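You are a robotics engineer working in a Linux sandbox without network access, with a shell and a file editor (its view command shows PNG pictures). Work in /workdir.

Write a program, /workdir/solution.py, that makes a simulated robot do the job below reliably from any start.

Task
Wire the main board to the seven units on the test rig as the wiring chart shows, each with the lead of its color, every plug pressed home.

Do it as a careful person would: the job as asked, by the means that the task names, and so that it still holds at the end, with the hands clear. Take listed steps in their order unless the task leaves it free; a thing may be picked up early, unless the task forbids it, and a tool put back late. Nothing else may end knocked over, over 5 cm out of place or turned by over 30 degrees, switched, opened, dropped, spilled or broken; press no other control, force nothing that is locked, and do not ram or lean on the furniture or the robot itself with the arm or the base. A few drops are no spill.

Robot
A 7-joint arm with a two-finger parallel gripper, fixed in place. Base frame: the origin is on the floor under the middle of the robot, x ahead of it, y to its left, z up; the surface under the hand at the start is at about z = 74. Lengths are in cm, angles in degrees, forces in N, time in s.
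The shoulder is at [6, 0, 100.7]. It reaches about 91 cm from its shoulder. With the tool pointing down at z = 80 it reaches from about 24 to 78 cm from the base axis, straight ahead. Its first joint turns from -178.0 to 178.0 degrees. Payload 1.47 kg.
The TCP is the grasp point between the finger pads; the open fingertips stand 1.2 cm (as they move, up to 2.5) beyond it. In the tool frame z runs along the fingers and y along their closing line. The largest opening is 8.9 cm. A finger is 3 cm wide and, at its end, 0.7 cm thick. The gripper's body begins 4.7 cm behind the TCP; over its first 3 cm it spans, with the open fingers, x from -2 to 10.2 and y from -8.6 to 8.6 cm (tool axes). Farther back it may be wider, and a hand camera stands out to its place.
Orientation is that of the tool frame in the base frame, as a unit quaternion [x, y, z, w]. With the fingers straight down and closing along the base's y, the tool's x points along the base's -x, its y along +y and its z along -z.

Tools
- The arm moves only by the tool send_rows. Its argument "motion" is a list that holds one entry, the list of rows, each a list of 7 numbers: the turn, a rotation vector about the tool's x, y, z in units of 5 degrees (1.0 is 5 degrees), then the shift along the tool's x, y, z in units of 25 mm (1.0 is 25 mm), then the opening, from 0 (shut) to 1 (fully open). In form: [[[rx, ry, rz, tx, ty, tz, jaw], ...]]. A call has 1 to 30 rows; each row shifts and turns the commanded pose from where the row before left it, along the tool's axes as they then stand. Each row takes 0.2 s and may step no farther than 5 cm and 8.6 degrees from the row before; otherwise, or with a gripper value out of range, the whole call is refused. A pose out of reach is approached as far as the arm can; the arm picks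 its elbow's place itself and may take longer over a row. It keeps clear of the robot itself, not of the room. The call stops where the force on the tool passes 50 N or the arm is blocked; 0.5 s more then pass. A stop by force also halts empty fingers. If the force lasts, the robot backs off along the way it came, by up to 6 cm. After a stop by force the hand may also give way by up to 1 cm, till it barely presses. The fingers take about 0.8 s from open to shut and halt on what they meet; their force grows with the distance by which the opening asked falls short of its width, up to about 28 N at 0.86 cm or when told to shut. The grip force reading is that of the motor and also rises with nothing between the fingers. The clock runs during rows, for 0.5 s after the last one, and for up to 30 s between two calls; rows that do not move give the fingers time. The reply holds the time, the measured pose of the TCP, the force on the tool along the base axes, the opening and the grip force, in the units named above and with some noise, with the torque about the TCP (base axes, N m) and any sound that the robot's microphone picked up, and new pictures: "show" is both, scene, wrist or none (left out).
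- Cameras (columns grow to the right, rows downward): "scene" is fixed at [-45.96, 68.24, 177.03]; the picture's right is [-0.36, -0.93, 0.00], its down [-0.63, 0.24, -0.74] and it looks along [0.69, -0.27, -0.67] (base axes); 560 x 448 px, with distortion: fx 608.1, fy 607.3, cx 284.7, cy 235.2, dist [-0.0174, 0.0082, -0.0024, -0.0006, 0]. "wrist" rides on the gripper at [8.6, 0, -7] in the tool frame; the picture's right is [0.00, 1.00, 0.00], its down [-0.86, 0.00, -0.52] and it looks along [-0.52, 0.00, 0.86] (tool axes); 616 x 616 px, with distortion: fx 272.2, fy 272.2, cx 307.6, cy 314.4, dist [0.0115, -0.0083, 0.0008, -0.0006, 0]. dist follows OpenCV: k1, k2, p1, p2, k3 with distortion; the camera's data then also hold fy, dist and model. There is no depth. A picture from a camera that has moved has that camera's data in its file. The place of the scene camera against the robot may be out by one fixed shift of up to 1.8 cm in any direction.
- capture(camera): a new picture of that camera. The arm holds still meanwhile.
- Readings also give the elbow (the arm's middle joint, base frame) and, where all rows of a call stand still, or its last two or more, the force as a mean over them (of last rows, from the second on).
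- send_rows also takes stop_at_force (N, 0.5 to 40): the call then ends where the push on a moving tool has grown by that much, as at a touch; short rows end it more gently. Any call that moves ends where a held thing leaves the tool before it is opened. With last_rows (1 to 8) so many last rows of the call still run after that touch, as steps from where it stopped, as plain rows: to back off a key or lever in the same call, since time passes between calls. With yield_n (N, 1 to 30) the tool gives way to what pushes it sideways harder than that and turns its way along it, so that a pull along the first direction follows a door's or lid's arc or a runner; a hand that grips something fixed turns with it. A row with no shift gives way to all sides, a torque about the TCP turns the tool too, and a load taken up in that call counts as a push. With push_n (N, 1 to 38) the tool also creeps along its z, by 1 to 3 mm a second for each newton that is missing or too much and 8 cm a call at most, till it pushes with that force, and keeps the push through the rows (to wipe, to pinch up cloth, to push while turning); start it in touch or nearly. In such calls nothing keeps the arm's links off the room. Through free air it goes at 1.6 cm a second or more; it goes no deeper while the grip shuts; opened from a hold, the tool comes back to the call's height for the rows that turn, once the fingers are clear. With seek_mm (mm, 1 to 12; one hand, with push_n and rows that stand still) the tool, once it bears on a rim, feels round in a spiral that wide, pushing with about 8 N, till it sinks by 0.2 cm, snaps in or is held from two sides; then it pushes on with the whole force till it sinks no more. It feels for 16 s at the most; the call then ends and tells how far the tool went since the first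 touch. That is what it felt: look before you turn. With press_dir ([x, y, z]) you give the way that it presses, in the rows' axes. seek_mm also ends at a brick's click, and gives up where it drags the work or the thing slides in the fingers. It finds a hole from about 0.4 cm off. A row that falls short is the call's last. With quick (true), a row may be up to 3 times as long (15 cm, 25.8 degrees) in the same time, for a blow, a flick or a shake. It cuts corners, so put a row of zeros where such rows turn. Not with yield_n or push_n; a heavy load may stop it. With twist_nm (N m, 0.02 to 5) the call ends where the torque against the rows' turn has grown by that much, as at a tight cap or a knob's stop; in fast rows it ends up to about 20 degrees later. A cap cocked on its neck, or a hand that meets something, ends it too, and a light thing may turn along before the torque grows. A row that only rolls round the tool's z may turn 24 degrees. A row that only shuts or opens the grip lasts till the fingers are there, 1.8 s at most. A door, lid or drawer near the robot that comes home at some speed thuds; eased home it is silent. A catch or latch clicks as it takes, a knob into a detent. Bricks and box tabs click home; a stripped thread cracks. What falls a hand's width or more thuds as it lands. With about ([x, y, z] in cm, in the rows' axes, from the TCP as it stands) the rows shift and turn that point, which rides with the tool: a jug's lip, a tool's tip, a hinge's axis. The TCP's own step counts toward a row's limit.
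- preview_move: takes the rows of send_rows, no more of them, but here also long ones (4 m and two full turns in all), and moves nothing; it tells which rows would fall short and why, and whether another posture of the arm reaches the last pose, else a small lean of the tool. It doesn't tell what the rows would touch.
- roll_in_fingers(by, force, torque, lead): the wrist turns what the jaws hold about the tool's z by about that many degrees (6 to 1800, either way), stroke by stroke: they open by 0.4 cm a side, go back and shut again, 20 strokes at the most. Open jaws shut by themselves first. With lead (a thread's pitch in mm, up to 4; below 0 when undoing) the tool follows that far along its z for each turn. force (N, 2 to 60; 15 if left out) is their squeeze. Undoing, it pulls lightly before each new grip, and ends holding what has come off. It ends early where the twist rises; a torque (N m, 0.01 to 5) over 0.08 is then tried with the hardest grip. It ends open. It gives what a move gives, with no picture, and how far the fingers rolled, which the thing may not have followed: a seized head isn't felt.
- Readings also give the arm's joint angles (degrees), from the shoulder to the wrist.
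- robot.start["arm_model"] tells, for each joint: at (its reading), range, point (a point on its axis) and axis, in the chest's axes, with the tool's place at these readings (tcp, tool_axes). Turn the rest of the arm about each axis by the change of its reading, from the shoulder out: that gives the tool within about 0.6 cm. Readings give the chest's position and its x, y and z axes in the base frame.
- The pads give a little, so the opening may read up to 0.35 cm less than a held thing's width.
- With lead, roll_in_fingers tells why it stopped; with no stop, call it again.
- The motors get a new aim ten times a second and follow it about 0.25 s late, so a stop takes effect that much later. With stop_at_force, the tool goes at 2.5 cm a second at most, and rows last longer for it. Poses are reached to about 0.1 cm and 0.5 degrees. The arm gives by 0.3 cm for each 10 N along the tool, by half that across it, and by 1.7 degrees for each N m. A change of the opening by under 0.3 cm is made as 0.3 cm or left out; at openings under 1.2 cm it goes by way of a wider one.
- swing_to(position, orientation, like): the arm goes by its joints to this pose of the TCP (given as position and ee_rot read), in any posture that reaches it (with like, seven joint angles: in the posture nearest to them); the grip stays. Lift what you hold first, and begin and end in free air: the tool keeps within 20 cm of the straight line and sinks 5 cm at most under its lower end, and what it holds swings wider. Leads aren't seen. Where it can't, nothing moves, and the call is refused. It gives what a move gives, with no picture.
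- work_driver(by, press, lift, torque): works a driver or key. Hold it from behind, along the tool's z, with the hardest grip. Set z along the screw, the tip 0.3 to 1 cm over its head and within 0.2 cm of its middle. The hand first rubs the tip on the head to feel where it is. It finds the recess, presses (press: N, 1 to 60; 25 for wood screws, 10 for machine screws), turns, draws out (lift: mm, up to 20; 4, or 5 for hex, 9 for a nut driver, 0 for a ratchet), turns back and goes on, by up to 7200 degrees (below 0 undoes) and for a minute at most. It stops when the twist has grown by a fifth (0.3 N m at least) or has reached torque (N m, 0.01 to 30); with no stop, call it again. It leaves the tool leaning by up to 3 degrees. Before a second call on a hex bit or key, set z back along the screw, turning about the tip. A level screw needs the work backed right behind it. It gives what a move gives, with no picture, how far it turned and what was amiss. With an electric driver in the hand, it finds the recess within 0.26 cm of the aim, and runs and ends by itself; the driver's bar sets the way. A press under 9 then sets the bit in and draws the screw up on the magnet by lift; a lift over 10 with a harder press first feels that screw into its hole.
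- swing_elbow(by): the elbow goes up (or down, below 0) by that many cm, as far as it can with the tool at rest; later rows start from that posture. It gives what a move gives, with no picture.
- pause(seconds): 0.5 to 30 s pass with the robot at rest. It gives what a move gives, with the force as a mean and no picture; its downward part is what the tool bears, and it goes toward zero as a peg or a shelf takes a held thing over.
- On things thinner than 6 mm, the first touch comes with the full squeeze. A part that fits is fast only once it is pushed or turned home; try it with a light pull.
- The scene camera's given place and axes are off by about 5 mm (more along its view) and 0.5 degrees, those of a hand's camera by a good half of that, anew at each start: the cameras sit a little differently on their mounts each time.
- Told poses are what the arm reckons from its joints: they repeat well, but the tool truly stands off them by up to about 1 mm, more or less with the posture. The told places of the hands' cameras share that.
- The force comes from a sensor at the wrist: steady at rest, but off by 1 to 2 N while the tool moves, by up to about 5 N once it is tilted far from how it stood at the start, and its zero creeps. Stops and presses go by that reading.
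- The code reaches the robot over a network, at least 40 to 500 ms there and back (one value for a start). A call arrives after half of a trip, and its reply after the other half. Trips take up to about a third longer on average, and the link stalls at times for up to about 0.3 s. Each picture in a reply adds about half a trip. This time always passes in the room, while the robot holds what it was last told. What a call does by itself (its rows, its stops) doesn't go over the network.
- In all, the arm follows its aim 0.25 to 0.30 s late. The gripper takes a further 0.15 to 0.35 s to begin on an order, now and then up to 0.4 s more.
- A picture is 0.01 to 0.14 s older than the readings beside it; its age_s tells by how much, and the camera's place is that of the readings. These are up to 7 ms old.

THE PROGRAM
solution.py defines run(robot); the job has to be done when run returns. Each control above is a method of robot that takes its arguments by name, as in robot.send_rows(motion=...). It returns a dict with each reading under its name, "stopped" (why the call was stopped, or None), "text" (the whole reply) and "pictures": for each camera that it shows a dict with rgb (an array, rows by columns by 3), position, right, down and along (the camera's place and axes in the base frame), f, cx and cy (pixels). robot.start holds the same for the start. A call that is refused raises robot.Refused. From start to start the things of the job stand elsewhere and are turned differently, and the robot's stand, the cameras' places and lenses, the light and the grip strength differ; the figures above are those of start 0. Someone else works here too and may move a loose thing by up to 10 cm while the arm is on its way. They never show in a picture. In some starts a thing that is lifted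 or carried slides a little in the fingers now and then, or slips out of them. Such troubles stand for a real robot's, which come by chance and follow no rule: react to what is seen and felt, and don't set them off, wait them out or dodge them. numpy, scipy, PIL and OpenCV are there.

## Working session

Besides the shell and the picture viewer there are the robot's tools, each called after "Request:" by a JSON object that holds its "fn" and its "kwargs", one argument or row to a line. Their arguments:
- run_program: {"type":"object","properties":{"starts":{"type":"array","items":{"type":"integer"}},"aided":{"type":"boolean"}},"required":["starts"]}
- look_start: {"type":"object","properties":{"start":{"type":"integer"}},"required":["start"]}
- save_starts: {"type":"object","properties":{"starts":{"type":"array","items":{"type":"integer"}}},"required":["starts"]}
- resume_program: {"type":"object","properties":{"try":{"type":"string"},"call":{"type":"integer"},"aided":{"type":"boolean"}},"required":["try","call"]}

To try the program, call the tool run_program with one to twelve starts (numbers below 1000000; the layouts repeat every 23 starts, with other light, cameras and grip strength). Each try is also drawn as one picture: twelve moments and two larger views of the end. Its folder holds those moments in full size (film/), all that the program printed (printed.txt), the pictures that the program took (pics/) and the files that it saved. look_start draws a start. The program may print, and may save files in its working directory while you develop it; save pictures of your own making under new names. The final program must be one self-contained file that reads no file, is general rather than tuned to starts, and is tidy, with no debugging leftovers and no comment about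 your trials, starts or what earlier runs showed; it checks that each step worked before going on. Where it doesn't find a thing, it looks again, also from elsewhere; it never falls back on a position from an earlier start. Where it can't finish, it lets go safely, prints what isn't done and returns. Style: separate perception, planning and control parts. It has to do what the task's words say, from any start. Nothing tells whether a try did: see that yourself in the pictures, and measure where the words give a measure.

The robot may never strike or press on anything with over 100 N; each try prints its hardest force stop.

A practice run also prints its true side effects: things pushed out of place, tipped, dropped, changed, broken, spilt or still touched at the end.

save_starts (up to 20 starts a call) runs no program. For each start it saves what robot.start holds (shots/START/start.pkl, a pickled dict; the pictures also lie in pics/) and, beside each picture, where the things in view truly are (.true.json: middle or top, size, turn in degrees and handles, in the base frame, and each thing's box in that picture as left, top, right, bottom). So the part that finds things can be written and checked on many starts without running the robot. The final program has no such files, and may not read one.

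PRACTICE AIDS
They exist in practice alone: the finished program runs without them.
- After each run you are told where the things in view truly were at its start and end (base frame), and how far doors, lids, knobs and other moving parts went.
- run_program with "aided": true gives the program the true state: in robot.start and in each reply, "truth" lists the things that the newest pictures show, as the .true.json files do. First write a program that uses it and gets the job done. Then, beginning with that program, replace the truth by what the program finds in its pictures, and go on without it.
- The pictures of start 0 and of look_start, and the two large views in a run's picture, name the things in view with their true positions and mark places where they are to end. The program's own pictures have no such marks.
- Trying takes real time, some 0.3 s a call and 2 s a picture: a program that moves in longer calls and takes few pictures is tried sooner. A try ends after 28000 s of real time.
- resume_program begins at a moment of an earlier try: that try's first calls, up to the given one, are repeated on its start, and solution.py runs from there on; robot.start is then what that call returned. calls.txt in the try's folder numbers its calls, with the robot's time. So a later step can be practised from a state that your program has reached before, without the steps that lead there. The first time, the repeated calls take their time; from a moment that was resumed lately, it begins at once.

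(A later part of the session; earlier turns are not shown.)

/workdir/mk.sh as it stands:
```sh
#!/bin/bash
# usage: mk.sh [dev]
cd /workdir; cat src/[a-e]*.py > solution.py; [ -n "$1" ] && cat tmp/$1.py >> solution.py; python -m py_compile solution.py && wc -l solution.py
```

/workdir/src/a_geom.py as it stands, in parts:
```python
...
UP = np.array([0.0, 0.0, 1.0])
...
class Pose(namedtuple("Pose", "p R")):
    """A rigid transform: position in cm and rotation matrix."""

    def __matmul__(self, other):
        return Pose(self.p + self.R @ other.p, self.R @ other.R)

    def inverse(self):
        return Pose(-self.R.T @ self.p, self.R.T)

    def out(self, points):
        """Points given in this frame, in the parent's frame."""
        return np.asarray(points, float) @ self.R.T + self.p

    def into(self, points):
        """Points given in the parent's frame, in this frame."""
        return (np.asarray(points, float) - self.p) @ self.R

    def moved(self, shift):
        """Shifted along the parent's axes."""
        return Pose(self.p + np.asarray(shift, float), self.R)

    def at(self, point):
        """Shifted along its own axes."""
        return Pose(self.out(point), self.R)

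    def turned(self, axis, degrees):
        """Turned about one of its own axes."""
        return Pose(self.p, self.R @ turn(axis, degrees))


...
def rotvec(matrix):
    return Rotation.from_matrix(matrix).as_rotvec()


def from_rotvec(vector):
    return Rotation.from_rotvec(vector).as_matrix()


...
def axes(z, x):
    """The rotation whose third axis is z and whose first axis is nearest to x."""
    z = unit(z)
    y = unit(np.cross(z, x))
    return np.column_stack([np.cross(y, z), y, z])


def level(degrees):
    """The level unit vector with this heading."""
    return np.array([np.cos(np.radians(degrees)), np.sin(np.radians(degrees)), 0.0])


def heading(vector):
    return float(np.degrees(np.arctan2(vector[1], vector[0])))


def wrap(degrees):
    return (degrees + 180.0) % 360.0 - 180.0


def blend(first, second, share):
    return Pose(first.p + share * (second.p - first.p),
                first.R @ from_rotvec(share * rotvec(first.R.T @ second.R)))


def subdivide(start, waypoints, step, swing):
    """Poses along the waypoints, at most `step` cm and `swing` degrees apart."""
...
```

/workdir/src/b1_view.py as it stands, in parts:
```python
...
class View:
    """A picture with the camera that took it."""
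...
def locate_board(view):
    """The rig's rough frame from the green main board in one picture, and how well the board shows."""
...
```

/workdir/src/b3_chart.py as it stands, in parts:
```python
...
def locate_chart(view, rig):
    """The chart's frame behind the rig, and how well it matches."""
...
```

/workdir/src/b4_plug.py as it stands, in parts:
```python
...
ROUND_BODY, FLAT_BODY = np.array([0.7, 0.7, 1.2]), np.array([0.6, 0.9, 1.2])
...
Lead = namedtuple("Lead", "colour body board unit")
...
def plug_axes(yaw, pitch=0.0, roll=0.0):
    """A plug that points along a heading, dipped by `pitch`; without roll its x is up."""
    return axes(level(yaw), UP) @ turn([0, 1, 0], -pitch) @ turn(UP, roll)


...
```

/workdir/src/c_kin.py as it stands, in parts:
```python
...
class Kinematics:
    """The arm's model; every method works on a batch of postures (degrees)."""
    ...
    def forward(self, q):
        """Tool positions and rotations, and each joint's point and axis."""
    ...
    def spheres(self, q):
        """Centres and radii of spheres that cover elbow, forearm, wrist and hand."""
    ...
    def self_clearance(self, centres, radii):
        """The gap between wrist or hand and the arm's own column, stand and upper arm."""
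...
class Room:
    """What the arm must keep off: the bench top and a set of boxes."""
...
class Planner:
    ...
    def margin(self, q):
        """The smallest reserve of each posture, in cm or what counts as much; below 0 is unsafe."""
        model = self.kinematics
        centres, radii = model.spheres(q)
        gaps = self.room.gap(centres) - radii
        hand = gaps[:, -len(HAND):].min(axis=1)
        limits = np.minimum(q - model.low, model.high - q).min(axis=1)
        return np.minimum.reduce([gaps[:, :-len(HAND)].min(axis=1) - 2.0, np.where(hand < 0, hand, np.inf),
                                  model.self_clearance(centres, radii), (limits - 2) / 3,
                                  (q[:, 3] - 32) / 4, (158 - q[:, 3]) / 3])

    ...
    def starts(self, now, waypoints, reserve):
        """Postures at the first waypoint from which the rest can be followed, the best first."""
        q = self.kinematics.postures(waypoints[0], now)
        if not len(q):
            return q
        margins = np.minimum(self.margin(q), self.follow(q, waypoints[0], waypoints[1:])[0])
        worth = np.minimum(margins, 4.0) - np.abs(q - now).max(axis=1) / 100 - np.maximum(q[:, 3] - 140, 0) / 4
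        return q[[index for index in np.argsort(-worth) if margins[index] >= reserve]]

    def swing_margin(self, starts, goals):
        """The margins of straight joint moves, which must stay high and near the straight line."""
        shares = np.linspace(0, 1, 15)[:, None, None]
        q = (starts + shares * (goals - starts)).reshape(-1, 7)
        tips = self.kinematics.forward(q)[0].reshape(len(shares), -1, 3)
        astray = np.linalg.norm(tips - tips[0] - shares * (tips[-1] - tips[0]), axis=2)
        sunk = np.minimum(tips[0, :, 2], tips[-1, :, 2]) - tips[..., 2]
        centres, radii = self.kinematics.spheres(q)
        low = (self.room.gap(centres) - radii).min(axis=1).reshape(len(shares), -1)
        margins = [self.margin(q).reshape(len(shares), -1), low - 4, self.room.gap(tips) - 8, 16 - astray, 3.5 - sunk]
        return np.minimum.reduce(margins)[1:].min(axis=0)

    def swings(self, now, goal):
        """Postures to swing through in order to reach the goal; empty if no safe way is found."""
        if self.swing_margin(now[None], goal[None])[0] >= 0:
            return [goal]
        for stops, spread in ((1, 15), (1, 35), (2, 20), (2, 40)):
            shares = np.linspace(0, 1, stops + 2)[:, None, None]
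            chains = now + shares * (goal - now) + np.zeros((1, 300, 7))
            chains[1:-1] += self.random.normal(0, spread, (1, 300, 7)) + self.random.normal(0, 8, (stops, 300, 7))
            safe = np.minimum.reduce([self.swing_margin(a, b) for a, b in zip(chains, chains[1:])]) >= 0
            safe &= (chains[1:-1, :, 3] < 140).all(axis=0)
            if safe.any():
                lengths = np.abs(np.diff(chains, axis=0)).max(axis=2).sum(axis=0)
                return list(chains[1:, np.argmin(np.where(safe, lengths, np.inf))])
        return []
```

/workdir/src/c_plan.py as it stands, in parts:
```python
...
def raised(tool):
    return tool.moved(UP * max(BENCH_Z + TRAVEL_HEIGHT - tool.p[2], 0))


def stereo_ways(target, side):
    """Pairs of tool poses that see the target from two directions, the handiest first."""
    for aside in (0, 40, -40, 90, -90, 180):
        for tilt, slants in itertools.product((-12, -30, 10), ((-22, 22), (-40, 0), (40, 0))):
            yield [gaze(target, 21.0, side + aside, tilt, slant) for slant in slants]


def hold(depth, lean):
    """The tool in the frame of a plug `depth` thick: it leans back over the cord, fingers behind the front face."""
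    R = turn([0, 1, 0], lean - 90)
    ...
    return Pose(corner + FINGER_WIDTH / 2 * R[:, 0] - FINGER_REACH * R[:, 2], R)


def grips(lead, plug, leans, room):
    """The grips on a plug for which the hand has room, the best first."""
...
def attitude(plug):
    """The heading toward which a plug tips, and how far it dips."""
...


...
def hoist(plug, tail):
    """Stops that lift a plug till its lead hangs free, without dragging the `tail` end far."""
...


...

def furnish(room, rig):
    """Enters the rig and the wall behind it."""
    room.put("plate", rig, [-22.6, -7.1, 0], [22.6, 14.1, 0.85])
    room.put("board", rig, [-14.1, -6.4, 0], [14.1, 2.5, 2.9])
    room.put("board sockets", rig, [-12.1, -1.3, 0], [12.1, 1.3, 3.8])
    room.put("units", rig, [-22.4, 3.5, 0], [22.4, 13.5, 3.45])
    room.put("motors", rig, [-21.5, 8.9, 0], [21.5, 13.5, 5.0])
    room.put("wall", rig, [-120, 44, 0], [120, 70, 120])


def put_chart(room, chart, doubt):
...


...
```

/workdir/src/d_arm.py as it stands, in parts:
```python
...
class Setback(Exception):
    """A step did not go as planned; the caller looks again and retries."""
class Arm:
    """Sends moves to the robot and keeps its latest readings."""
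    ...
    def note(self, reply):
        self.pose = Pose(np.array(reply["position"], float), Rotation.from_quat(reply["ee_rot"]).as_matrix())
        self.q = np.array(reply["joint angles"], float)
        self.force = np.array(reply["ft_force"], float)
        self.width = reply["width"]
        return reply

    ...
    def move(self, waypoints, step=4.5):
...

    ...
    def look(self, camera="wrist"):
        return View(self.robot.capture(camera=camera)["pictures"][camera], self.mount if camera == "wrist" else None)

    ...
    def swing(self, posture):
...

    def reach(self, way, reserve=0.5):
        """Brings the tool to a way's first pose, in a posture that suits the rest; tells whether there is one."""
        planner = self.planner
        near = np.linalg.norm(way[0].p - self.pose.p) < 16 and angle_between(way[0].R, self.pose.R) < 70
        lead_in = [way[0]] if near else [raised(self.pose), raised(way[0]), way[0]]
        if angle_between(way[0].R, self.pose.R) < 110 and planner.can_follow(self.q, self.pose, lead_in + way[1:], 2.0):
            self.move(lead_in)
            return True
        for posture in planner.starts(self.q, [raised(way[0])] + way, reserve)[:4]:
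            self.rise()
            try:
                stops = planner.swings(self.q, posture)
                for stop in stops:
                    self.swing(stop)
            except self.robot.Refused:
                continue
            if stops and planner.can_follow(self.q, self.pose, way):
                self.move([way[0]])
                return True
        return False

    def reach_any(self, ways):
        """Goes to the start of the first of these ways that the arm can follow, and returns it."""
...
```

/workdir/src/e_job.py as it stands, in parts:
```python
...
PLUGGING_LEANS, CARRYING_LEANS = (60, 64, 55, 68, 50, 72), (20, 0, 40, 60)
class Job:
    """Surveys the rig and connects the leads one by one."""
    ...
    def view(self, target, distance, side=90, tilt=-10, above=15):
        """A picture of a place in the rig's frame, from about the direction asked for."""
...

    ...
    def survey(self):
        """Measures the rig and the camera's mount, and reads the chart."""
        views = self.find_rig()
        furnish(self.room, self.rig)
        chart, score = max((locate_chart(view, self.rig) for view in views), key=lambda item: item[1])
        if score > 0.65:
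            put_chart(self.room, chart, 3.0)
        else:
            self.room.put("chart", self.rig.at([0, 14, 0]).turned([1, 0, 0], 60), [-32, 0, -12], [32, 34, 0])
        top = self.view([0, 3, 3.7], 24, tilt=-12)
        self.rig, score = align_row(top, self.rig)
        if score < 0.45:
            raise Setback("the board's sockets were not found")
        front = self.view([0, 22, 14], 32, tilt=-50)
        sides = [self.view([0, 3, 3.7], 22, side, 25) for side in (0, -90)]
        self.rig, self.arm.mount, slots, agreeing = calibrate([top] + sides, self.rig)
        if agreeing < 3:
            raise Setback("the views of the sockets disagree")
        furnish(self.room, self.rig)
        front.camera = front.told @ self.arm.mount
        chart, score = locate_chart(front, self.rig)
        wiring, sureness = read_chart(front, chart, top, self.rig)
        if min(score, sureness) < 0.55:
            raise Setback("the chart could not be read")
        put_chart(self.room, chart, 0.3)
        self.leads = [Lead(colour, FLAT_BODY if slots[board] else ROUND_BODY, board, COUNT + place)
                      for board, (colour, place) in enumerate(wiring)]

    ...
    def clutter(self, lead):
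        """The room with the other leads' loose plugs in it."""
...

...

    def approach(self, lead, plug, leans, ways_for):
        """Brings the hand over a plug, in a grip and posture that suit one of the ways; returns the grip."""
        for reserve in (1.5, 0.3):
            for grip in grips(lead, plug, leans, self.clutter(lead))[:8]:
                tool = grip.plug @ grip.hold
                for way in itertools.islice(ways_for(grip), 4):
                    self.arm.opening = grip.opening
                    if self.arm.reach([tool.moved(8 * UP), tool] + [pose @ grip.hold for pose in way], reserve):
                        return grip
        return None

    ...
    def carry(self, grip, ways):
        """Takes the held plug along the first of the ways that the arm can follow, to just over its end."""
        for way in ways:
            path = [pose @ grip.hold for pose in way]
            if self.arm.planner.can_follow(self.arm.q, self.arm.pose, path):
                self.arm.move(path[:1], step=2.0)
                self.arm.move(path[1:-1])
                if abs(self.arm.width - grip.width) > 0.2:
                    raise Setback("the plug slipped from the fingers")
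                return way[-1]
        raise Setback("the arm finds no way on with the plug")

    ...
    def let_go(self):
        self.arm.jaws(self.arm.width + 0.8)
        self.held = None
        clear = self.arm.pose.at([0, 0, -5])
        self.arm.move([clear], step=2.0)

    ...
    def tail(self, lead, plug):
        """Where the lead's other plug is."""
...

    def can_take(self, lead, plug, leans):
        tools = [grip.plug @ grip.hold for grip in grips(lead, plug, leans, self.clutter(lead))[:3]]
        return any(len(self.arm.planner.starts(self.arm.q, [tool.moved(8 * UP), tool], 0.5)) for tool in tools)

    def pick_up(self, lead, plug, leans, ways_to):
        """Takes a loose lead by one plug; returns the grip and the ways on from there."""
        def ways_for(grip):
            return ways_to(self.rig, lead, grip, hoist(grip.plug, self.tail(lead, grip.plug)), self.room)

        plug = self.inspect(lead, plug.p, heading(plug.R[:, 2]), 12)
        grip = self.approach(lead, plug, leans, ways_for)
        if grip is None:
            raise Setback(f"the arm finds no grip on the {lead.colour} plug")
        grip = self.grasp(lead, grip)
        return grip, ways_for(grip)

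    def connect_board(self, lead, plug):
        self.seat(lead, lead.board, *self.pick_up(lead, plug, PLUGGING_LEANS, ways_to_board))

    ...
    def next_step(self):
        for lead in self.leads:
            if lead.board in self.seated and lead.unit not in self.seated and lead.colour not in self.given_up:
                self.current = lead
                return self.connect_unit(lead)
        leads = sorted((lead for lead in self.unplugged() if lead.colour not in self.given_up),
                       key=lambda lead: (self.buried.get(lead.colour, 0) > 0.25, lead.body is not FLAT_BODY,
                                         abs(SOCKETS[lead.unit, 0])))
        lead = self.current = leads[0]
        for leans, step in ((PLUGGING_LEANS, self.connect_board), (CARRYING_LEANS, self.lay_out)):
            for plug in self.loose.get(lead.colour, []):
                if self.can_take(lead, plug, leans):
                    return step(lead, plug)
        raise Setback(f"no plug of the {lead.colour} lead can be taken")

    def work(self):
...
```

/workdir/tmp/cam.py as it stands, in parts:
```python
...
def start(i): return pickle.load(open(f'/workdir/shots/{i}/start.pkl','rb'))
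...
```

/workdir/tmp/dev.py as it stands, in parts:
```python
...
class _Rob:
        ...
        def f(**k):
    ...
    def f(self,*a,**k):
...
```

```bash
cd /workdir; wc -l src/*; cat > tmp/fake.py <<'E'
import sys,glob,pickle,json,time
for _f in sorted(glob.glob('/workdir/src/[a-e]*.py')): exec(open(_f).read())
np.set_printoptions(precision=1,suppress=True,linewidth=220)
W=[('blue',0,0,1),('red',0,1,0),('purple',1,2,4),('yellow',0,3,3),('white',1,4,2),('green',1,5,6),('orange',0,6,5)]
LEADS=[Lead(c,FLAT_BODY if f else ROUND_BODY,j,7+u) for c,f,j,u in W]
class Fake:
    class Refused(Exception): pass
    def __init__(s,st): s.start=st; s.k=Kinematics(st); s.q=np.array(st['joint angles']); s.t=0; s.w=8.9; s.nsw=0; s.maxq4=0
    def pose(s): p,R=s.k.forward(s.q[None])[:2]; return Pose(p[0],R[0])
    def rep(s):
        P=s.pose(); return {'position':P.p,'ee_rot':Rotation.from_matrix(P.R).as_quat(),'joint angles':s.q,'ft_force':[0,0,0],'width':s.w,'stopped':None,'heard':'snap'}
    def send_rows(s,motion,**k):
        P=s.pose()
        for r in motion[0]:
            P=P@Pose(np.array(r[3:6])*2.5,from_rotvec(np.radians(np.array(r[:3])*5))); s.q=s.k.inverse(P,s.q[None],4)[0][0]; s.t+=.2
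        s.t+=.8; s.w=max(r[6]*8.9,s.grip); return s.rep()
    def swing_to(s,position,orientation,like):
        s.t+=1.3+np.abs(s.q-like).max()/55; s.q=np.array(like); s.nsw+=1; s.maxq4=max(s.maxq4,like[3]); return s.rep()
def layout(k,rng):
    st=pickle.load(open(f'/workdir/shots/{k}/start.pkl','rb')); v=View(st['pictures']['scene']); rig,_=locate_board(v); ch,sc=locate_chart(v,rig)
    t=json.load(open(glob.glob(f'/workdir/shots/{k}/pics/*scene*.true.json')[0])); t=t if isinstance(t,list) else t.get('things',t)
    loose={}
    for l in LEADS:
        P=[np.array(x['centre']) for x in t if x['name']==l.colour+' plug']
        if len(P)<2:
            u=-rng.uniform(28,48); v0=rng.uniform(-17,2); P=[rig.out([u,v0,.7]),rig.out([u+rng.normal(0,3),v0+28.4,.7])]
        loose[l.colour]=[Pose(a,plug_axes(heading(a-b)+rng.normal(0,6))) for a,b in (P,P[::-1])]
    return st,rig,ch,loose
class FJ(Job):
    def survey(s):
        s.rig=s.T[1]; furnish(s.room,s.rig); put_chart(s.room,s.T[2],3.0)
        s.view([0, 3, 3.7], 24, tilt=-12); s.view([0, 22, 14], 32, tilt=-50); [s.view([0, 3, 3.7], 22, side, 25) for side in (0, -90)]
        put_chart(s.room,s.T[2],.3); s.leads=LEADS; s.loose=dict(s.T[3]); s.out=[f'survey {s.robot.t:.0f}s']
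    def scan(s,spot):
        s.view([*spot,0],39,tilt=-18)
        if spot==(0,-10):
            e=s.endpose; s.loose[s.current.colour]=[e.moved([0,0,-.15]),e.at([0,0,-28]).turned([1,0,0],180).moved([0,0,-.15])]
    def inspect(s,lead,place,side,reach):
        way=s.arm.reach_any(stereo_ways(place,side)); s.arm.move(way[1:])
        if lead.board in s.seated:
            r=s.rng; pitch=r.uniform(0,30); return Pose(place+[r.normal(0,1.5),r.normal(0,1.5),-.2+pitch/40],plug_axes(side+r.normal(0,20),pitch,r.uniform(0,180) if pitch>12 else 90*r.integers(2)))
        return min(s.loose[lead.colour],key=lambda p:np.linalg.norm(p.p-place))
    def grasp(s,lead,grip): s.robot.grip=grip.width; g=Job.grasp(s,lead,grip); s.robot.grip=g.width; return g
    def carry(s,grip,ways):
        e=Job.carry(s,grip,ways); s.endpose=e; l=s.current
        s.out.append(f"{l.colour[:3]}{'B' if l.board in s.seated else 'A' if e.p[2]>77 else 'R'}:{np.degrees(np.arctan2(grip.hold.R[2,2],-grip.hold.R[0,2])):.0f}/{wrap(attitude(s.rig.inverse()@e)[0]):.0f}"); return e
follow_plug=lambda v,l,p,w:p
Arm.look=lambda s,c=0:None
if __name__=='__main__':
  for k in map(int,sys.argv[1:]):
    rng=np.random.default_rng(k); T=layout(k%12,rng); f=Fake(T[0]); f.grip=0; j=FJ(f); j.T=T; j.rng=rng; t=time.time()
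    try: j.work()
    except Setback as e: print('!!',e)
    print(k,'seated',len(j.seated),f'sim {f.t:.0f} real {time.time()-t:.0f} swings {f.nsw} q4 {f.maxq4:.0f}',' '.join(getattr(j,'out',[])),flush=True)
E
(OMP_NUM_THREADS=1 timeout 500 python tmp/fake.py 0 1 2 3 4 5 > tmp/f1.txt 2>&1 &  OMP_NUM_THREADS=1 timeout 500 python tmp/fake.py 6 7 8 9 10 11 > tmp/f2.txt 2>&1; wait); cat tmp/f1.txt tmp/f2.txt
```

```text
  101 src/a_geom.py
   93 src/b1_view.py
   96 src/b2_rig.py
   81 src/b3_chart.py
  210 src/b4_plug.py
  186 src/c_kin.py
  176 src/c_plan.py
   92 src/d_arm.py
  270 src/e_job.py
 1305 total
```

```bash
cd /workdir; cat > tmp/prof.py <<'E'
import sys; k=int(sys.argv[1]); sys.argv=['x']; __name__='x'
exec(open('/workdir/tmp/fake.py').read())
import cProfile,pstats,signal
g=Arm.reach
def reach(s,way,reserve=.5):
    t=time.time(); r=g(s,way,reserve); print('reach',len(way),T[1].into(way[0].p),r,round(time.time()-t,1),s.q.round(),flush=True); return r
Arm.reach=reach
rng=np.random.default_rng(k); T=layout(k%12,rng); f=Fake(T[0]); f.grip=0; j=FJ(f); j.T=T; j.rng=rng
def h(*a): raise KeyboardInterrupt
signal.signal(signal.SIGALRM,h); signal.alarm(50); pr=cProfile.Profile(); pr.enable()
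try: j.work()
except KeyboardInterrupt: pass
pr.disable(); pstats.Stats(pr).sort_stats('cumtime').print_stats(16)
E
OMP_NUM_THREADS=1 python tmp/prof.py 1 2>&1 | cut -c1-150 | head -70
```

```text
reach 1 [-0.  -6.3 16.9] True 0.3 [ -94.  -17.   44.  145. -125.  -41.   90.]
reach 1 [-0.   0.4 23.9] True 0.4 [-149.   51.  112.  151. -167.    2.  116.]
reach 1 [-0.3  3.  18.1] True 0.0 [-108.   40.   97.  124.  -33.   67.   97.]
reach 1 [-0.   3.3 18.1] True 0.4 [-62. -11.  42. 136.  15.  45. 150.]
reach 1 [-36.   -9.2  26.5] True 0.3 [ 97. -12. -30. 129. 134. -56. -89.]
reach 1 [36.  -9.2 26.5] True 0.3 [  58.  -17. -122.  107.   21.   52.  -79.]
reach 2 [39.5 13.3  9.9] False 0.1 [  58.  -17. -122.  107.   21.   52.  -79.]
reach 2 [36.9 13.4  8.2] True 0.4 [  -4.   57.  -45.   91.  119.   15. -141.]
reach 13 [43.5 19.  10.7] True 0.1 [ -41.   64.  -24.   60.   97.   54. -106.]
reach 2 [ 8.  -5.1 10.3] True 0.4 [ 48.  82. -90. 113.  43.  91.  60.]
reach 8 [  8.7 -12.8  12.1] False 0.1 [ 96.  98. -89. 156.  68.  68.  81.]
reach 12 [  8.7 -12.8  12.1] True 0.5 [  50.   60.  -89.  127. -149.  -48. -129.]
reach 1 [36.  -9.2 26.5] True 0.4 [ -64.   46.  -24.   54. -129.  -80.   92.]
reach 2 [-24.7  -5.3   9.9] True 0.4 [ 111.  -92.  -86.  122.  -50.   97. -128.]
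reach 13 [-28.6 -11.   10.7] False 0.1 [ 149.  -71.  -96.  103.  -47.  110. -100.]
reach 18 [-28.6 -11.   10.7] False 0.2 [ 149.  -71.  -96.  103.  -47.  110. -100.]
reach 18 [-28.6 -11.   10.7] False 0.1 [ 149.  -71.  -96.  103.  -47.  110. -100.]
reach 23 [-28.6 -11.   10.7] False 0.2 [ 149.  -71.  -96.  103.  -47.  110. -100.]
reach 13 [-28.6 -11.   10.6] False 0.1 [ 149.  -71.  -96.  103.  -47.  110. -100.]
reach 18 [-28.6 -11.   10.6] False 0.1 [ 149.  -71.  -96.  103.  -47.  110. -100.]
reach 18 [-28.6 -11.   10.6] False 0.1 [ 149.  -71.  -96.  103.  -47.  110. -100.]
reach 23 [-28.6 -11.   10.6] False 0.1 [ 149.  -71.  -96.  103.  -47.  110. -100.]
reach 13 [-28.6 -11.   10.9] True 0.5 [-100.  -85.   89.  107.   54.  138.  141.]
reach 2 [ -3.1 -10.8  10.3] True 0.5 [  57.  -98.  -84.  135.  -52.   97. -119.]
reach 8 [ -9.9 -12.7  12. ] True 0.0 [  72.  -89.  -82.  136.  -45.  101. -104.]
reach 1 [-36.   -9.2  26.5] True 0.0 [ 80. -42. -24. 151. -54.  61.  84.]
reach 2 [-39.8   1.2  10. ] True 0.5 [ -37.   80.   86.   99.  -42.   88. -132.]
reach 13 [-43.2  -4.9  10.8] False 0.1 [   9.   72.   68.   57.  -43.  117. -112.]
reach 18 [-43.2  -4.9  10.8] False 0.1 [   9.   72.   68.   57.  -43.  117. -112.]
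reach 13 [-43.2  -4.9  10.7] False 0.1 [   9.   72.   68.   57.  -43.  117. -112.]
reach 18 [-43.2  -4.9  10.7] False 0.1 [   9.   72.   68.   57.  -43.  117. -112.]
reach 13 [-43.2  -4.9  11. ] False 0.1 [   9.   72.   68.   57.  -43.  117. -112.]
reach 18 [-43.2  -4.9  11. ] False 0.1 [   9.   72.   68.   57.  -43.  117. -112.]
reach 13 [-43.2  -4.9  10.6] False 0.1 [   9.   72.   68.   57.  -43.  117. -112.]
reach 18 [-43.2  -4.9  10.6] False 0.1 [   9.   72.   68.   57.  -43.  117. -112.]
reach 13 [-43.2  -4.9  11. ] False 0.1 [   9.   72.   68.   57.  -43.  117. -112.]
reach 18 [-43.2  -4.9  11. ] False 0.1 [   9.   72.   68.   57.  -43.  117. -112.]
reach 13 [-43.2  -4.9  10.5] False 0.1 [   9.   72.   68.   57.  -43.  117. -112.]
reach 18 [-43.2  -4.9  10.5] False 0.1 [   9.   72.   68.   57.  -43.  117. -112.]
reach 13 [-43.7  -4.9  11.1] False 0.1 [   9.   72.   68.   57.  -43.  117. -112.]
reach 18 [-43.7  -4.9  11.1] False 0.1 [   9.   72.   68.   57.  -43.  117. -112.]
reach 13 [-42.7  -4.8  11.1] False 0.1 [   9.   72.   68.   57.  -43.  117. -112.]
reach 18 [-42.7  -4.8  11.1] False 0.1 [   9.   72.   68.   57.  -43.  117. -112.]
reach 13 [-43.2  -4.9  10.8] False 0.1 [   9.   72.   68.   57.  -43.  117. -112.]
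reach 18 [-43.2  -4.9  10.8] False 0.1 [   9.   72.   68.   57.  -43.  117. -112.]
reach 13 [-43.2  -4.9  10.7] False 0.1 [   9.   72.   68.   57.  -43.  117. -112.]
reach 18 [-43.2  -4.9  10.7] False 0.1 [   9.   72.   68.   57.  -43.  117. -112.]
reach 13 [-43.2  -4.9  11. ] False 0.1 [   9.   72.   68.   57.  -43.  117. -112.]
reach 18 [-43.2  -4.9  11. ] False 0.1 [   9.   72.   68.   57.  -43.  117. -112.]
reach 13 [-43.2  -4.9  10.6] False 0.1 [   9.   72.   68.   57.  -43.  117. -112.]
reach 18 [-43.2  -4.9  10.6] False 0.1 [   9.   72.   68.   57.  -43.  117. -112.]
reach 13 [-43.2  -4.9  11. ] False 0.1 [   9.   72.   68.   57.  -43.  117. -112.]
reach 18 [-43.2  -4.9  11. ] False 0.1 [   9.   72.   68.   57.  -43.  117. -112.]
reach 13 [-43.2  -4.9  10.5] False 0.1 [   9.   72.   68.   57.  -43.  117. -112.]
reach 18 [-43.2  -4.9  10.5] False 0.1 [   9.   72.   68.   57.  -43.  117. -112.]
reach 13 [-43.7  -4.9  11.1] False 0.1 [   9.   72.   68.   57.  -43.  117. -112.]
reach 18 [-43.7  -4.9  11.1] False 0.1 [   9.   72.   68.   57.  -43.  117. -112.]
reach 13 [-42.7  -4.8  11.1] False 0.1 [   9.   72.   68.   57.  -43.  117. -112.]
reach 18 [-42.7  -4.8  11.1] False 0.1 [   9.   72.   68.   57.  -43.  117. -112.]
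the arm finds no grip on the green plug
reach 2 [-39.8   1.2  10. ] False 8.0 [  34.   69.   49.   14.  -36.  139. -126.]
reach 2 [-37.1   1.3   8.3] False 7.8 [  34.   69.   49.   14.  -36.  139. -126.]
reach 2 [-49.9   0.6   8.3] False 0.0 [  34.   69.   49.   14.  -36.  139. -126.]
reach 2 [-41.    3.8   7.3] False 0.0 [  34.   69.   49.   14.  -36.  139. -126.]
reach 2 [-39.1   3.9   6.1] False 2.0 [  34.   69.   49.   14.  -36.  139. -126.]
reach 2 [-48.3   3.4   6.1] False 0.0 [  34.   69.   49.   14.  -36.  139. -126.]
reach 2 [-38.7  -3.1  12. ] False 5.9 [  34.   69.   49.   14.  -36.  139. -126.]
reach 2 [-35.5  -2.9  10. ] False 7.9 [  34.   69.   49.   14.  -36.  139. -126.]
reach 2 [-51.1  -3.8  10. ] False 7.7 [  34.   69.   49.   14.  -36.  139. -126.]
         4595664 function calls (4593664 primitive calls) in 49.996 seconds
```

```bash
cd /workdir; cat > tmp/e5.py <<'E'

def run(robot):
    np.set_printoptions(precision=1,suppress=True,linewidth=220)
    room=Room(); a=Arm(robot,room); k=a.planner.kinematics
    def terms(q):
        c,r=k.spheres(q[None]); return k.self_clearance(c,r)[0].round(1)
    first=True
    for side,lean,goal in ((0,0,[14,-4,92]),(0,45,[25,-6,88]),(180,45,[8,-3,90]),(90,30,[14,-4,82]),(180,-30,[22,-6,82]),(0,60,[30,-8,82]),(0,0,[14,-4,110])):
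        R=axes(-UP*np.cos(np.radians(lean))+level(side-15)*np.sin(np.radians(lean)),level(side-15))
        mid=Pose(np.array([50,-13,92.]),R); poses=[a.pose]+subdivide(a.pose,[mid],10,30); n=len(poses)-1
        poses+=[blend(mid,Pose(np.array(goal,float),R),s) for s in np.linspace(0,1,21)[1:]]
        rows=[np.r_[np.degrees(rotvec(x.R.T@y.R))/5,x.into(y.p)/2.5,1].tolist() for x,y in zip(poses,poses[1:])]
        r=robot.preview_move(motion=[rows]); print('--',side,lean,n,r['text'][:420])
        if first: print(r.keys()); first=False
        q=a.q; out=[]
        for i,(x,y) in enumerate(zip(poses,poses[1:])):
            for p in subdivide(x,[y],3,8): q=k.inverse(p,q[None],4)[0][0]
            if i>=n+6 and i%2==0: out.append(f'{i+1}:{q[3]:.0f}/{terms(q)}')
        print(' '.join(out))
    for q in ([-94,-17,44,145,-125,-41,90],[-149,51,112,151,-167,2,116],[-20,-30,0,150,0,60,0],[80,-42,-24,151,-54,61,84],[96,98,-89,156,68,68,81],[-20,-20,0,155,0,45,0]):
        q=np.array(q,float)
        try: a.swing(q); print('ok',q,a.q,terms(q),a.pose.p)
        except robot.Refused as e: print('refused',q,terms(q),str(e)[:200])
        except Setback as e: print(e)
        a.swing(np.array(robot.start['joint angles'])); break
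E
./mk.sh e5
```

```text
1330 solution.py
```

Request:
{"fn": "run_program", "kwargs": {
  "starts": [11]
}}

```text
start 11: the program ran to its end; ended at 8 s after 9 calls; force stops 0; side effects: none; picture: runs/006_start11/film.png
truly, at the start (base frame, cm): red lead middle [66.1, -37.4, 74.3]; red plug middle [52.1, -40.2, 74.7], turned -80.0 degrees; red plug middle [80.2, -34.9, 74.7], turned -79.0 degrees; blue lead middle [69.2, 31.0, 74.3]; blue plug middle [54.9, 30.7, 74.7], turned -89.0 degrees; blue plug middle [83.5, 31.1, 74.7], turned -89.0 degrees; white lead middle [62.2, 20.8, 74.3]; white plug middle [48.1, 18.7, 74.6], turned -82.0 degrees; white plug middle [76.4, 22.7, 74.6], turned -82.0 degrees; yellow lead middle [56.4, -38.0, 74.5]; yellow plug middle [42.2, -36.1, 74.7], turned -98.0 degrees; yellow plug middle [70.5, -40.1, 74.7], turned -98.0 degrees; purple lead middle [58.4, -44.7, 74.3]; purple plug middle [44.1, -45.5, 74.6], turned -87.0 degrees; purple plug middle [72.7, -44.1, 74.6], turned -87.0 degrees; orange lead middle [68.5, 24.4, 74.3]
truly, at the end (base frame, cm): red lead middle [66.1, -37.4, 74.3]; red plug middle [52.1, -40.2, 74.7], turned -80.0 degrees; red plug middle [80.2, -34.9, 74.7], turned -79.0 degrees; blue lead middle [69.2, 31.0, 74.3]; blue plug middle [54.9, 30.7, 74.7], turned -89.0 degrees; blue plug middle [83.5, 31.1, 74.7], turned -89.0 degrees; white lead middle [62.2, 20.8, 74.3]; white plug middle [48.1, 18.7, 74.6], turned -82.0 degrees; white plug middle [76.4, 22.7, 74.6], turned -82.0 degrees; yellow lead middle [56.4, -38.0, 74.5]; yellow plug middle [42.2, -36.1, 74.7], turned -98.0 degrees; yellow plug middle [70.5, -40.1, 74.7], turned -98.0 degrees; purple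 lead middle [58.4, -44.7, 74.3]; purple plug middle [44.1, -45.5, 74.6], turned -87.0 degrees; purple plug middle [72.7, -44.1, 74.6], turned -87.0 degrees; orange lead middle [68.5, 24.4, 74.3]
-- 0 0 6 would fall short: row 25, 26 (row 25: the arm would meet the robot's body; short by 1.9 cm and 0.0 degrees; no clear posture reaches the last pose from here; it does with the tool turned by [8.0, 29.0, 0.0] degrees about the base axes)
dict_keys(['stopped', 'text', 'would fall short', 'pictures'])
13:149/16.8 15:155/13.8 17:160/10.9 19:166/8.4 21:170/5.9 23:173/2.3 25:175/-1.4
-- 0 45 6 would fall short: row 22, 23, 24, 25, 26 (row 22: the arm would meet the robot's body; short by 0.6 cm and 0.0 degrees; no clear posture reaches the last pose from here; it does with the tool turned by [10.0, 8.0, 7.0] degrees about the base axes)
13:171/4.8 15:175/2.6 17:179/0.5 19:181/-0.5 21:181/-0.5 23:181/-1.4 25:181/-2.8
-- 180 45 2 would fall short: row 19, 20, 21, 22 (row 19: the arm would meet the robot's body; short by 0.9 cm and 0.0 degrees; no clear posture reaches the last pose from here)
9:116/11.8 11:126/12.1 13:135/10.3 15:143/6.1 17:151/1.8 19:159/-2.4 21:166/-6.4
-- 90 30 4 would fall short: row 3, 4, 5, 6, 7, 8, 9, 10, 11, 12, 13, 14, 20, 21, 22, 23, 24 (row 3: joint 7 at its end (1 is at the shoulder); short by 0.6 cm and 4.0 degrees; no clear posture reaches the last pose from here)
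11:146/14.5 13:153/11.3 15:158/8.9 17:161/6.8 19:166/4.3 21:171/0.8 23:176/-2.5
-- 180 -30 2 would fall short: row 13, 14, 15, 16, 17, 18, 19, 20, 21, 22 (row 13: the arm would meet the robot's body; short by 1.5 cm and 0.0 degrees; no clear posture reaches the last pose from here; it does with the tool turned by [23.0, 16.0, 11.0] degrees about the base axes)
9:171/3.6 11:177/0.6 13:181/-1.3 15:181/-1.4 17:181/-1.3 19:181/-6.0 21:181/-8.0
-- 0 60 6 would fall short: row 20, 21, 22, 23, 24, 25, 26 (row 20: the arm would meet the robot's body; short by 0.6 cm and 0.0 degrees; no clear posture reaches the last pose from here; it does with the tool turned by [14.0, -4.0, 26.0] degrees about the base axes)
13:164/3.9 15:168/1.8 17:173/-0.2 19:177/-2.2 21:181/-4.2 23:181/-4.3 25:181/-5.1
-- 0 0 6 every row is in reach
13:141/17.2 15:144/16.8 17:146/15.4 19:146/12.5 21:146/10.1 23:144/8.2 25:142/7.0
ok [ -94.  -17.   44.  145. -125.  -41.   90.] [ -92.   -16.5   42.2  145.  -125.6  -40.3   90.7] 12.5 [ 38.  -13.9  91. ]
```

```bash
cd /workdir; python - <<'E'
s=open('src/c_kin.py').read()
s=s.replace("model.self_clearance(centres, radii), (limits - 2) / 3,\n                                  (q[:, 3] - 32) / 4, (158 - q[:, 3]) / 3])","model.self_clearance(centres, radii) - 2.0, (limits - 2) / 3, (q[:, 3] - 25) / 4])")
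s=s.replace('''        worth = np.minimum(margins, 4.0) - np.abs(q - now).max(axis=1) / 100 - np.maximum(q[:, 3] - 140, 0) / 4
''','''        elbow = self.kinematics.forward(q)[2][:, 3, 2] - self.kinematics.points[0, 2]
        worth = np.minimum(margins, 3.0) + np.minimum(elbow, 20) / 12 - np.abs(q - now).max(axis=1) / 100
''')
s=s.replace('''        return np.minimum.reduce(margins)[1:].min(axis=0)
''','''        margins = np.array(margins)
        return (margins[:, 1:] - np.minimum(margins[:, :1], 0) * (1.5 - 1.5 * shares[1:, 0])).min(axis=(0, 1))
''')
s=s.replace("            safe &= (chains[1:-1, :, 3] < 140).all(axis=0)\n","            safe &= (chains[1:-1, :, 3] < 145).all(axis=0)\n")
open('src/c_kin.py','w').write(s)
s=open('src/c_plan.py').read()
s=s.replace('''def furnish(''','''def withdrawal(tool):
    """Back along the fingers from a plug that has been let go, and up."""
    clear = tool.at([0, 0, -5])
    return [clear, raised(clear)]


def tool_path(grip, way):
    """The tool's poses for taking the plug along its way and leaving it at the end."""
    path = [pose @ grip.hold for pose in way]
    return path + withdrawal(path[-1])


def furnish(''')
open('src/c_plan.py','w').write(s)
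s=open('src/d_arm.py').read()
s=s.replace("[raised(way[0])] + way, reserve)","[raised(way[0])] + way + [raised(way[-1])], reserve)").replace("lead_in + way[1:], 2.0)","lead_in + way[1:] + [raised(way[-1])], 2.0)")
open('src/d_arm.py','w').write(s)
s=open('src/e_job.py').read()
a=s.index('    def approach('); b=s.index('    def grasp(')
s=s[:a]+'''    def plans(self, lead, plug, leans, ways_for):
        """Grips on a plug, each with a whole tool path that the arm can follow, the safest first."""
        candidates = grips(lead, plug, leans, self.clutter(lead))[:8]
        for reserve, grip in itertools.product((1.5, 0.4), candidates):
            tool = grip.plug @ grip.hold
            if not len(self.arm.planner.starts(self.arm.q, [tool.moved(8 * UP), tool], reserve)):
                continue
            for way in itertools.islice(ways_for(grip), 5):
                path = [tool.moved(8 * UP), tool] + tool_path(grip, way)
                if len(self.arm.planner.starts(self.arm.q, [raised(tool)] + path, reserve)):
                    yield grip, path, reserve

    def approach(self, lead, plug, leans, ways_for):
        """Brings the hand over a plug, in a grip and posture that suit one of the ways; returns the grip."""
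        for grip, path, reserve in itertools.islice(self.plans(lead, plug, leans, ways_for), 4):
            self.arm.opening = grip.opening
            if self.arm.reach(path, reserve):
                return grip
        raise Setback(f"the arm finds no grip on the {lead.colour} plug")

'''+s[b:]
s=s.replace('''            path = [pose @ grip.hold for pose in way]
            if self''','''            path = tool_path(grip, way)
            if self''').replace("self.arm.move(path[1:-1])","self.arm.move(path[1:len(way) - 1])")
s=s.replace('''        clear = self.arm.pose.at([0, 0, -5])
        self.arm.move([clear], step=2.0)''','''        self.arm.move(withdrawal(self.arm.pose), step=3.0)''')
a=s.index('    def can_take('); b=s.index('    def connect_board(')
s=s[:a]+'''    def loose_ways(self, lead, ways_to):
        return lambda grip: ways_to(self.rig, lead, grip, hoist(grip.plug, self.tail(lead, grip.plug)), self.room)

    def pick_up(self, lead, plug, leans, ways_to):
        """Takes a loose lead by one plug; returns the grip and the ways on from there."""
        ways_for = self.loose_ways(lead, ways_to)
        plug = self.inspect(lead, plug.p, heading(plug.R[:, 2]), 12)
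        grip = self.grasp(lead, self.approach(lead, plug, leans, ways_for))
        return grip, ways_for(grip)

'''+s[b:]
s=s.replace('''        if grip is None:
            raise Setback(f"the arm finds no grip on the {lead.colour} lead's free plug")
''','')
s=s.replace('''        for leans, step in ((PLUGGING_LEANS, self.connect_board), (CARRYING_LEANS, self.lay_out)):
            for plug in self.loose.get(lead.colour, []):
                if self.can_take(lead, plug, leans):''','''        for leans, ways_to, step in ((PLUGGING_LEANS, ways_to_board, self.connect_board),
                                     (CARRYING_LEANS, ways_to_bench, self.lay_out)):
            for plug in sorted(self.loose.get(lead.colour, []), key=lambda pose: -pose.R[:, 2] @ pose.p):
                if any(self.plans(lead, plug, leans, self.loose_ways(lead, ways_to))):''')
s=s.replace("self.view([0, 22, 14], 32, tilt=-50)","self.view([0, 22, 13], 36, tilt=-35)")
open('src/e_job.py','w').write(s)
s=open('tmp/fake.py').read()
s=s.replace("s.view([0, 22, 14], 32, tilt=-50)","s.view([0, 22, 13], 36, tilt=-35)")
open('tmp/fake.py','w').write(s)
E
(OMP_NUM_THREADS=1 timeout 400 python tmp/fake.py 0 1 2 3 4 5 > tmp/f1.txt 2>&1 &  OMP_NUM_THREADS=1 timeout 400 python tmp/fake.py 6 7 8 9 10 11 > tmp/f2.txt 2>&1; wait); cat tmp/f1.txt tmp/f2.txt
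```

```text
0 seated 14 sim 511 real 11 swings 37 q4 145 survey 15s purA:60/-180 purB:60/-180 whiA:60/0 whiB:60/-90 greA:60/0 greB:64/-90 yelA:60/0 yelB:60/-90 bluA:60/-180 bluB:60/-90 oraA:60/0 oraB:60/-90 redA:60/-180 redB:50/-90
1 seated 14 sim 467 real 9 swings 29 q4 163 survey 14s purA:60/-180 purB:60/0 whiA:50/0 whiB:60/-180 greA:60/0 greB:60/-90 yelA:60/0 yelB:60/-90 bluA:60/-180 bluB:60/-90 oraA:60/0 oraB:60/-90 redA:60/-180 redB:60/-90
the arm finds no way on with the plug
the arm finds no way on with the plug
2 seated 14 sim 526 real 15 swings 39 q4 165 survey 14s purA:60/-180 purB:60/-90 whiA:60/0 whiB:60/-180 greA:60/0 greB:60/-90 yelA:50/0 yelB:60/-90 bluA:60/-180 bluB:50/-90 oraA:60/0 oraB:60/-90 redA:60/-180 redB:60/-90
3 seated 14 sim 496 real 11 swings 36 q4 147 survey 15s purA:60/-180 purB:60/0 whiA:60/0 whiB:60/-180 greA:60/0 greB:60/-90 yelA:50/0 yelB:60/-90 bluA:60/-180 bluB:60/-90 oraA:60/0 oraB:60/-90 redA:64/-180 redB:60/-90
4 seated 14 sim 510 real 17 swings 33 q4 164 survey 14s purA:60/-180 purB:60/-90 whiA:60/0 whiB:60/-180 greA:60/0 greB:60/-90 yelR:20/0 yelA:60/0 yelB:60/-90 bluA:60/-180 bluB:60/-90 oraA:60/0 oraB:60/-90 redA:60/-180 redB:60/-90
5 seated 14 sim 516 real 14 swings 38 q4 149 survey 15s purA:60/-180 purB:60/-90 whiR:20/-180 whiA:60/0 whiB:60/-180 greA:60/0 greB:64/-180 yelA:60/0 yelB:60/-90 bluA:60/-180 bluB:60/-90 oraA:60/0 oraB:60/-90 redA:60/-180 redB:55/-90
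the arm finds no grip on the orange plug
6 seated 14 sim 505 real 61 swings 38 q4 153 survey 15s purA:60/-180 purB:60/0 whiA:60/0 whiB:60/-90 greA:60/0 greB:64/0 yelA:60/0 yelB:60/-90 bluA:60/-180 bluB:60/-90 oraA:55/0 oraB:50/-90 redA:60/-180 redB:60/-90
7 seated 14 sim 468 real 10 swings 31 q4 148 survey 14s purA:60/-180 purB:60/0 whiA:60/0 whiB:60/-90 greA:60/0 greB:64/-180 yelA:60/0 yelB:60/-90 bluA:60/-180 bluB:60/-90 oraA:60/0 oraB:60/-90 redA:60/-180 redB:60/-90
8 seated 14 sim 527 real 15 swings 42 q4 162 survey 15s purA:60/-180 purB:60/0 whiA:50/0 whiB:60/-180 greR:20/-180 greA:60/0 greB:64/-180 yelA:60/0 yelB:60/-90 bluA:60/-180 bluB:50/-90 oraA:60/0 oraB:60/-90 redA:60/-180 redB:60/-90
9 seated 14 sim 501 real 13 swings 40 q4 140 survey 16s purA:60/-180 purB:60/-180 whiA:60/0 whiB:60/-180 greA:60/0 greB:50/-90 yelA:60/0 yelB:60/-90 bluA:60/-180 bluB:55/-90 oraA:60/0 oraB:60/-90 redA:60/-180 redB:60/-90
10 seated 14 sim 483 real 10 swings 36 q4 161 survey 18s purA:60/-180 purB:60/0 whiA:60/0 whiB:60/-90 greA:60/0 greB:64/-180 yelA:60/0 yelB:55/-90 bluA:60/-180 bluB:60/-90 oraA:60/0 oraB:60/-60 redA:60/-180 redB:60/-90
11 seated 14 sim 484 real 9 swings 33 q4 140 survey 15s purA:60/-180 purB:60/-90 whiA:60/0 whiB:60/-180 greA:60/0 greB:60/-90 yelA:60/0 yelB:60/-90 bluA:60/-180 bluB:50/-90 oraA:60/0 oraB:60/-90 redA:50/-180 redB:60/-90
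```

```bash
cd /workdir; ./mk.sh dev
```

```text
1382 solution.py
```

Request:
{"fn": "run_program", "kwargs": {
  "starts": [1,11,0],
  "aided": true
}}

```text
start 1: the program ran to its end; ended at 496 s after 270 calls; force stops 0; side effects: none; picture: runs/007_start1/film.png
truly, at the start (base frame, cm): red lead middle [49.6, -47.3, 74.3]; red plug middle [35.3, -48.5, 74.7], turned -86.0 degrees; red plug middle [63.9, -46.3, 74.7], turned -86.0 degrees; blue lead middle [51.1, 23.2, 74.3]; blue plug middle [36.9, 24.9, 74.7], turned -97.0 degrees; blue plug middle [65.3, 21.4, 74.7], turned -97.0 degrees; white lead middle [45.7, 14.4, 74.3]; white plug middle [31.4, 15.2, 74.6], turned -94.0 degrees; white plug middle [60.0, 13.3, 74.6], turned -94.0 degrees; yellow lead middle [46.0, -41.7, 74.3]; yellow plug middle [31.7, -42.0, 74.7], turned -89.0 degrees; yellow plug middle [60.3, -41.6, 74.7], turned -89.0 degrees; purple lead middle [50.9, -55.7, 74.3]; purple plug middle [36.7, -54.6, 74.6], turned -95.0 degrees; purple plug middle [65.2, -57.1, 74.6], turned -95.0 degrees; orange lead middle [42.2, 20.7, 74.3]
truly, at the end (base frame, cm): red lead middle [43.2, -16.0, 82.3]; red plug middle [37.1, -25.1, 75.5], turned -23.0 degrees; blue plug middle [51.5, -1.2, 78.6], turned 1.0 degrees; white lead middle [42.0, -9.2, 78.2]; white plug middle [35.4, 2.4, 75.0], turned -142.0 degrees; white plug middle [44.8, -17.7, 79.0], turned -179.0 degrees; yellow lead middle [40.2, -5.4, 79.3]; yellow plug middle [30.3, 3.0, 74.8], turned -122.0 degrees; purple lead middle [50.9, -55.7, 74.3]; purple plug middle [36.7, -54.6, 74.6], turned -95.0 degrees; purple plug middle [65.2, -57.1, 74.6], turned -95.0 degrees; orange lead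 middle [42.3, -15.9, 81.5]; orange plug middle [35.1, -6.4, 75.2], turned -128.0 degrees; orange plug middle [44.7, -24.9, 79.5], turned -179.0 degrees; green plug middle [52.9, 32.7, 74.6], turned -84.0 degrees; wiring chart middle [72.6, -10.9, 87.3], turned -94.0 degrees
the arm finds no grip on the purple plug
the arm finds no grip on the purple plug
the arm finds no grip on the white plug
the arm finds no grip on the white plug
the fingers did not close squarely on the green plug
the fingers did not close squarely on the green plug
the plug did not snap in
the yellow plug was not found
the plug did not snap in
the orange plug was not found
the plug did not snap in
the red plug was not found
seated 3 time 496.0

start 11: the program ran to its end; ended at 481 s after 276 calls; force stops 0; side effects: none; picture: runs/007_start11/film.png
truly, at the start (base frame, cm): red lead middle [66.1, -37.4, 74.3]; red plug middle [52.1, -40.2, 74.7], turned -80.0 degrees; red plug middle [80.2, -34.9, 74.7], turned -79.0 degrees; blue lead middle [69.2, 31.0, 74.3]; blue plug middle [54.9, 30.7, 74.7], turned -89.0 degrees; blue plug middle [83.5, 31.1, 74.7], turned -89.0 degrees; white lead middle [62.2, 20.8, 74.3]; white plug middle [48.1, 18.7, 74.6], turned -82.0 degrees; white plug middle [76.4, 22.7, 74.6], turned -82.0 degrees; yellow lead middle [56.4, -38.0, 74.5]; yellow plug middle [42.2, -36.1, 74.7], turned -98.0 degrees; yellow plug middle [70.5, -40.1, 74.7], turned -98.0 degrees; purple lead middle [58.4, -44.7, 74.3]; purple plug middle [44.1, -45.5, 74.6], turned -87.0 degrees; purple plug middle [72.7, -44.1, 74.6], turned -87.0 degrees; orange lead middle [68.5, 24.4, 74.3]
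truly, at the end (base frame, cm): red lead middle [55.7, -10.2, 80.0]; red plug middle [45.3, -14.3, 74.8], turned -11.0 degrees; red plug middle [59.6, -2.0, 79.5], turned 5.0 degrees; blue lead middle [64.2, 6.3, 83.5]; blue plug middle [66.5, 3.8, 78.6], turned -1.0 degrees; blue plug middle [59.6, 1.9, 79.2], turned 2.0 degrees; white lead middle [62.2, 20.7, 74.3]; white plug middle [48.1, 18.7, 74.6], turned -82.0 degrees; white plug middle [76.4, 22.6, 74.6], turned -81.0 degrees; yellow lead middle [59.0, -0.2, 79.7]; yellow plug middle [50.0, 6.2, 74.8], turned 179.0 degrees; yellow plug middle [59.8, -9.0, 79.5], turned -179.0 degrees; purple lead middle [57.4, -14.6, 78.9]; purple plug middle [48.8, -25.1, 75.0], turned -44.0 degrees; purple plug middle [60.8, -5.5, 79.5], turned -14.0 degrees; orange lead middle [64.5, -23.0, 82.0]
the plug did not snap in
the purple plug was not found
the fingers did not close squarely on the white plug
the fingers did not close squarely on the white plug
the arm finds no way on with the plug
the arm finds no grip on the green plug
the plug did not snap in
the yellow plug was not found
the plug did not snap in
the arm finds no pose from which to look
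seated 4 time 480.8

start 0: the program crashed; ended at 19 s after 10 calls; force stops 0; side effects: none; picture: runs/007_start0/film.png
truly, at the start (base frame, cm): red lead middle [69.5, 5.9, 74.5]; red plug middle [56.2, 0.6, 74.7], turned -69.0 degrees; red plug middle [82.9, 10.9, 74.7], turned -70.0 degrees; blue lead middle [30.5, 61.0, 74.8]; blue plug middle [19.9, 51.4, 74.7], turned -48.0 degrees; blue plug middle [41.2, 70.5, 74.7], turned -48.0 degrees; white lead middle [29.2, 43.5, 74.3]; white plug middle [19.3, 33.2, 74.6], turned -44.0 degrees; white plug middle [39.3, 53.6, 74.6], turned -44.0 degrees; yellow lead middle [78.6, 9.6, 74.3]; yellow plug middle [68.1, -0.2, 74.7], turned -47.0 degrees; yellow plug middle [89.1, 19.3, 74.7], turned -47.0 degrees; purple lead middle [75.2, -2.2, 74.3]; purple plug middle [64.6, -11.8, 74.6], turned -48.0 degrees; purple plug middle [85.8, 7.3, 74.6], turned -48.0 degrees; orange lead middle [29.3, 52.8, 74.3]
truly, at the end (base frame, cm): red lead middle [69.5, 5.9, 74.5]; red plug middle [56.2, 0.6, 74.7], turned -69.0 degrees; red plug middle [82.9, 10.9, 74.7], turned -70.0 degrees; blue lead middle [30.5, 61.0, 74.8]; blue plug middle [19.9, 51.4, 74.7], turned -48.0 degrees; blue plug middle [41.2, 70.5, 74.7], turned -48.0 degrees; white lead middle [29.2, 43.5, 74.3]; white plug middle [19.3, 33.2, 74.6], turned -44.0 degrees; white plug middle [39.3, 53.6, 74.6], turned -44.0 degrees; yellow lead middle [78.6, 9.6, 74.3]; yellow plug middle [89.1, 19.3, 74.7], turned -47.0 degrees; purple plug middle [64.6, -11.8, 74.6], turned -48.0 degrees; purple plug middle [85.8, 7.3, 74.6], turned -48.0 degrees; orange lead middle [29.3, 52.8, 74.3]; orange plug middle [22.7, 40.1,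 74.7], turned -28.0 degrees; orange plug middle [36.1, 65.4, 74.7], turned -28.0 degrees
seated 0 time 18.8
Traceback (most recent call last):
  File "solution.py", line 1380, in run
    try: job.work()
         ~~~~~~~~^^
  File "solution.py", line 1299, in work
    self.survey()
    ~~~~~~~~~~~^^
  File "solution.py", line 1360, in f
    try: r=g(self,*a,**k)
           ~^^^^^^^^^^^^^
  File "solution.py", line 1115, in survey
    raise Setback("the chart could not be read")
<run_path>.Setback: the chart could not be read
```

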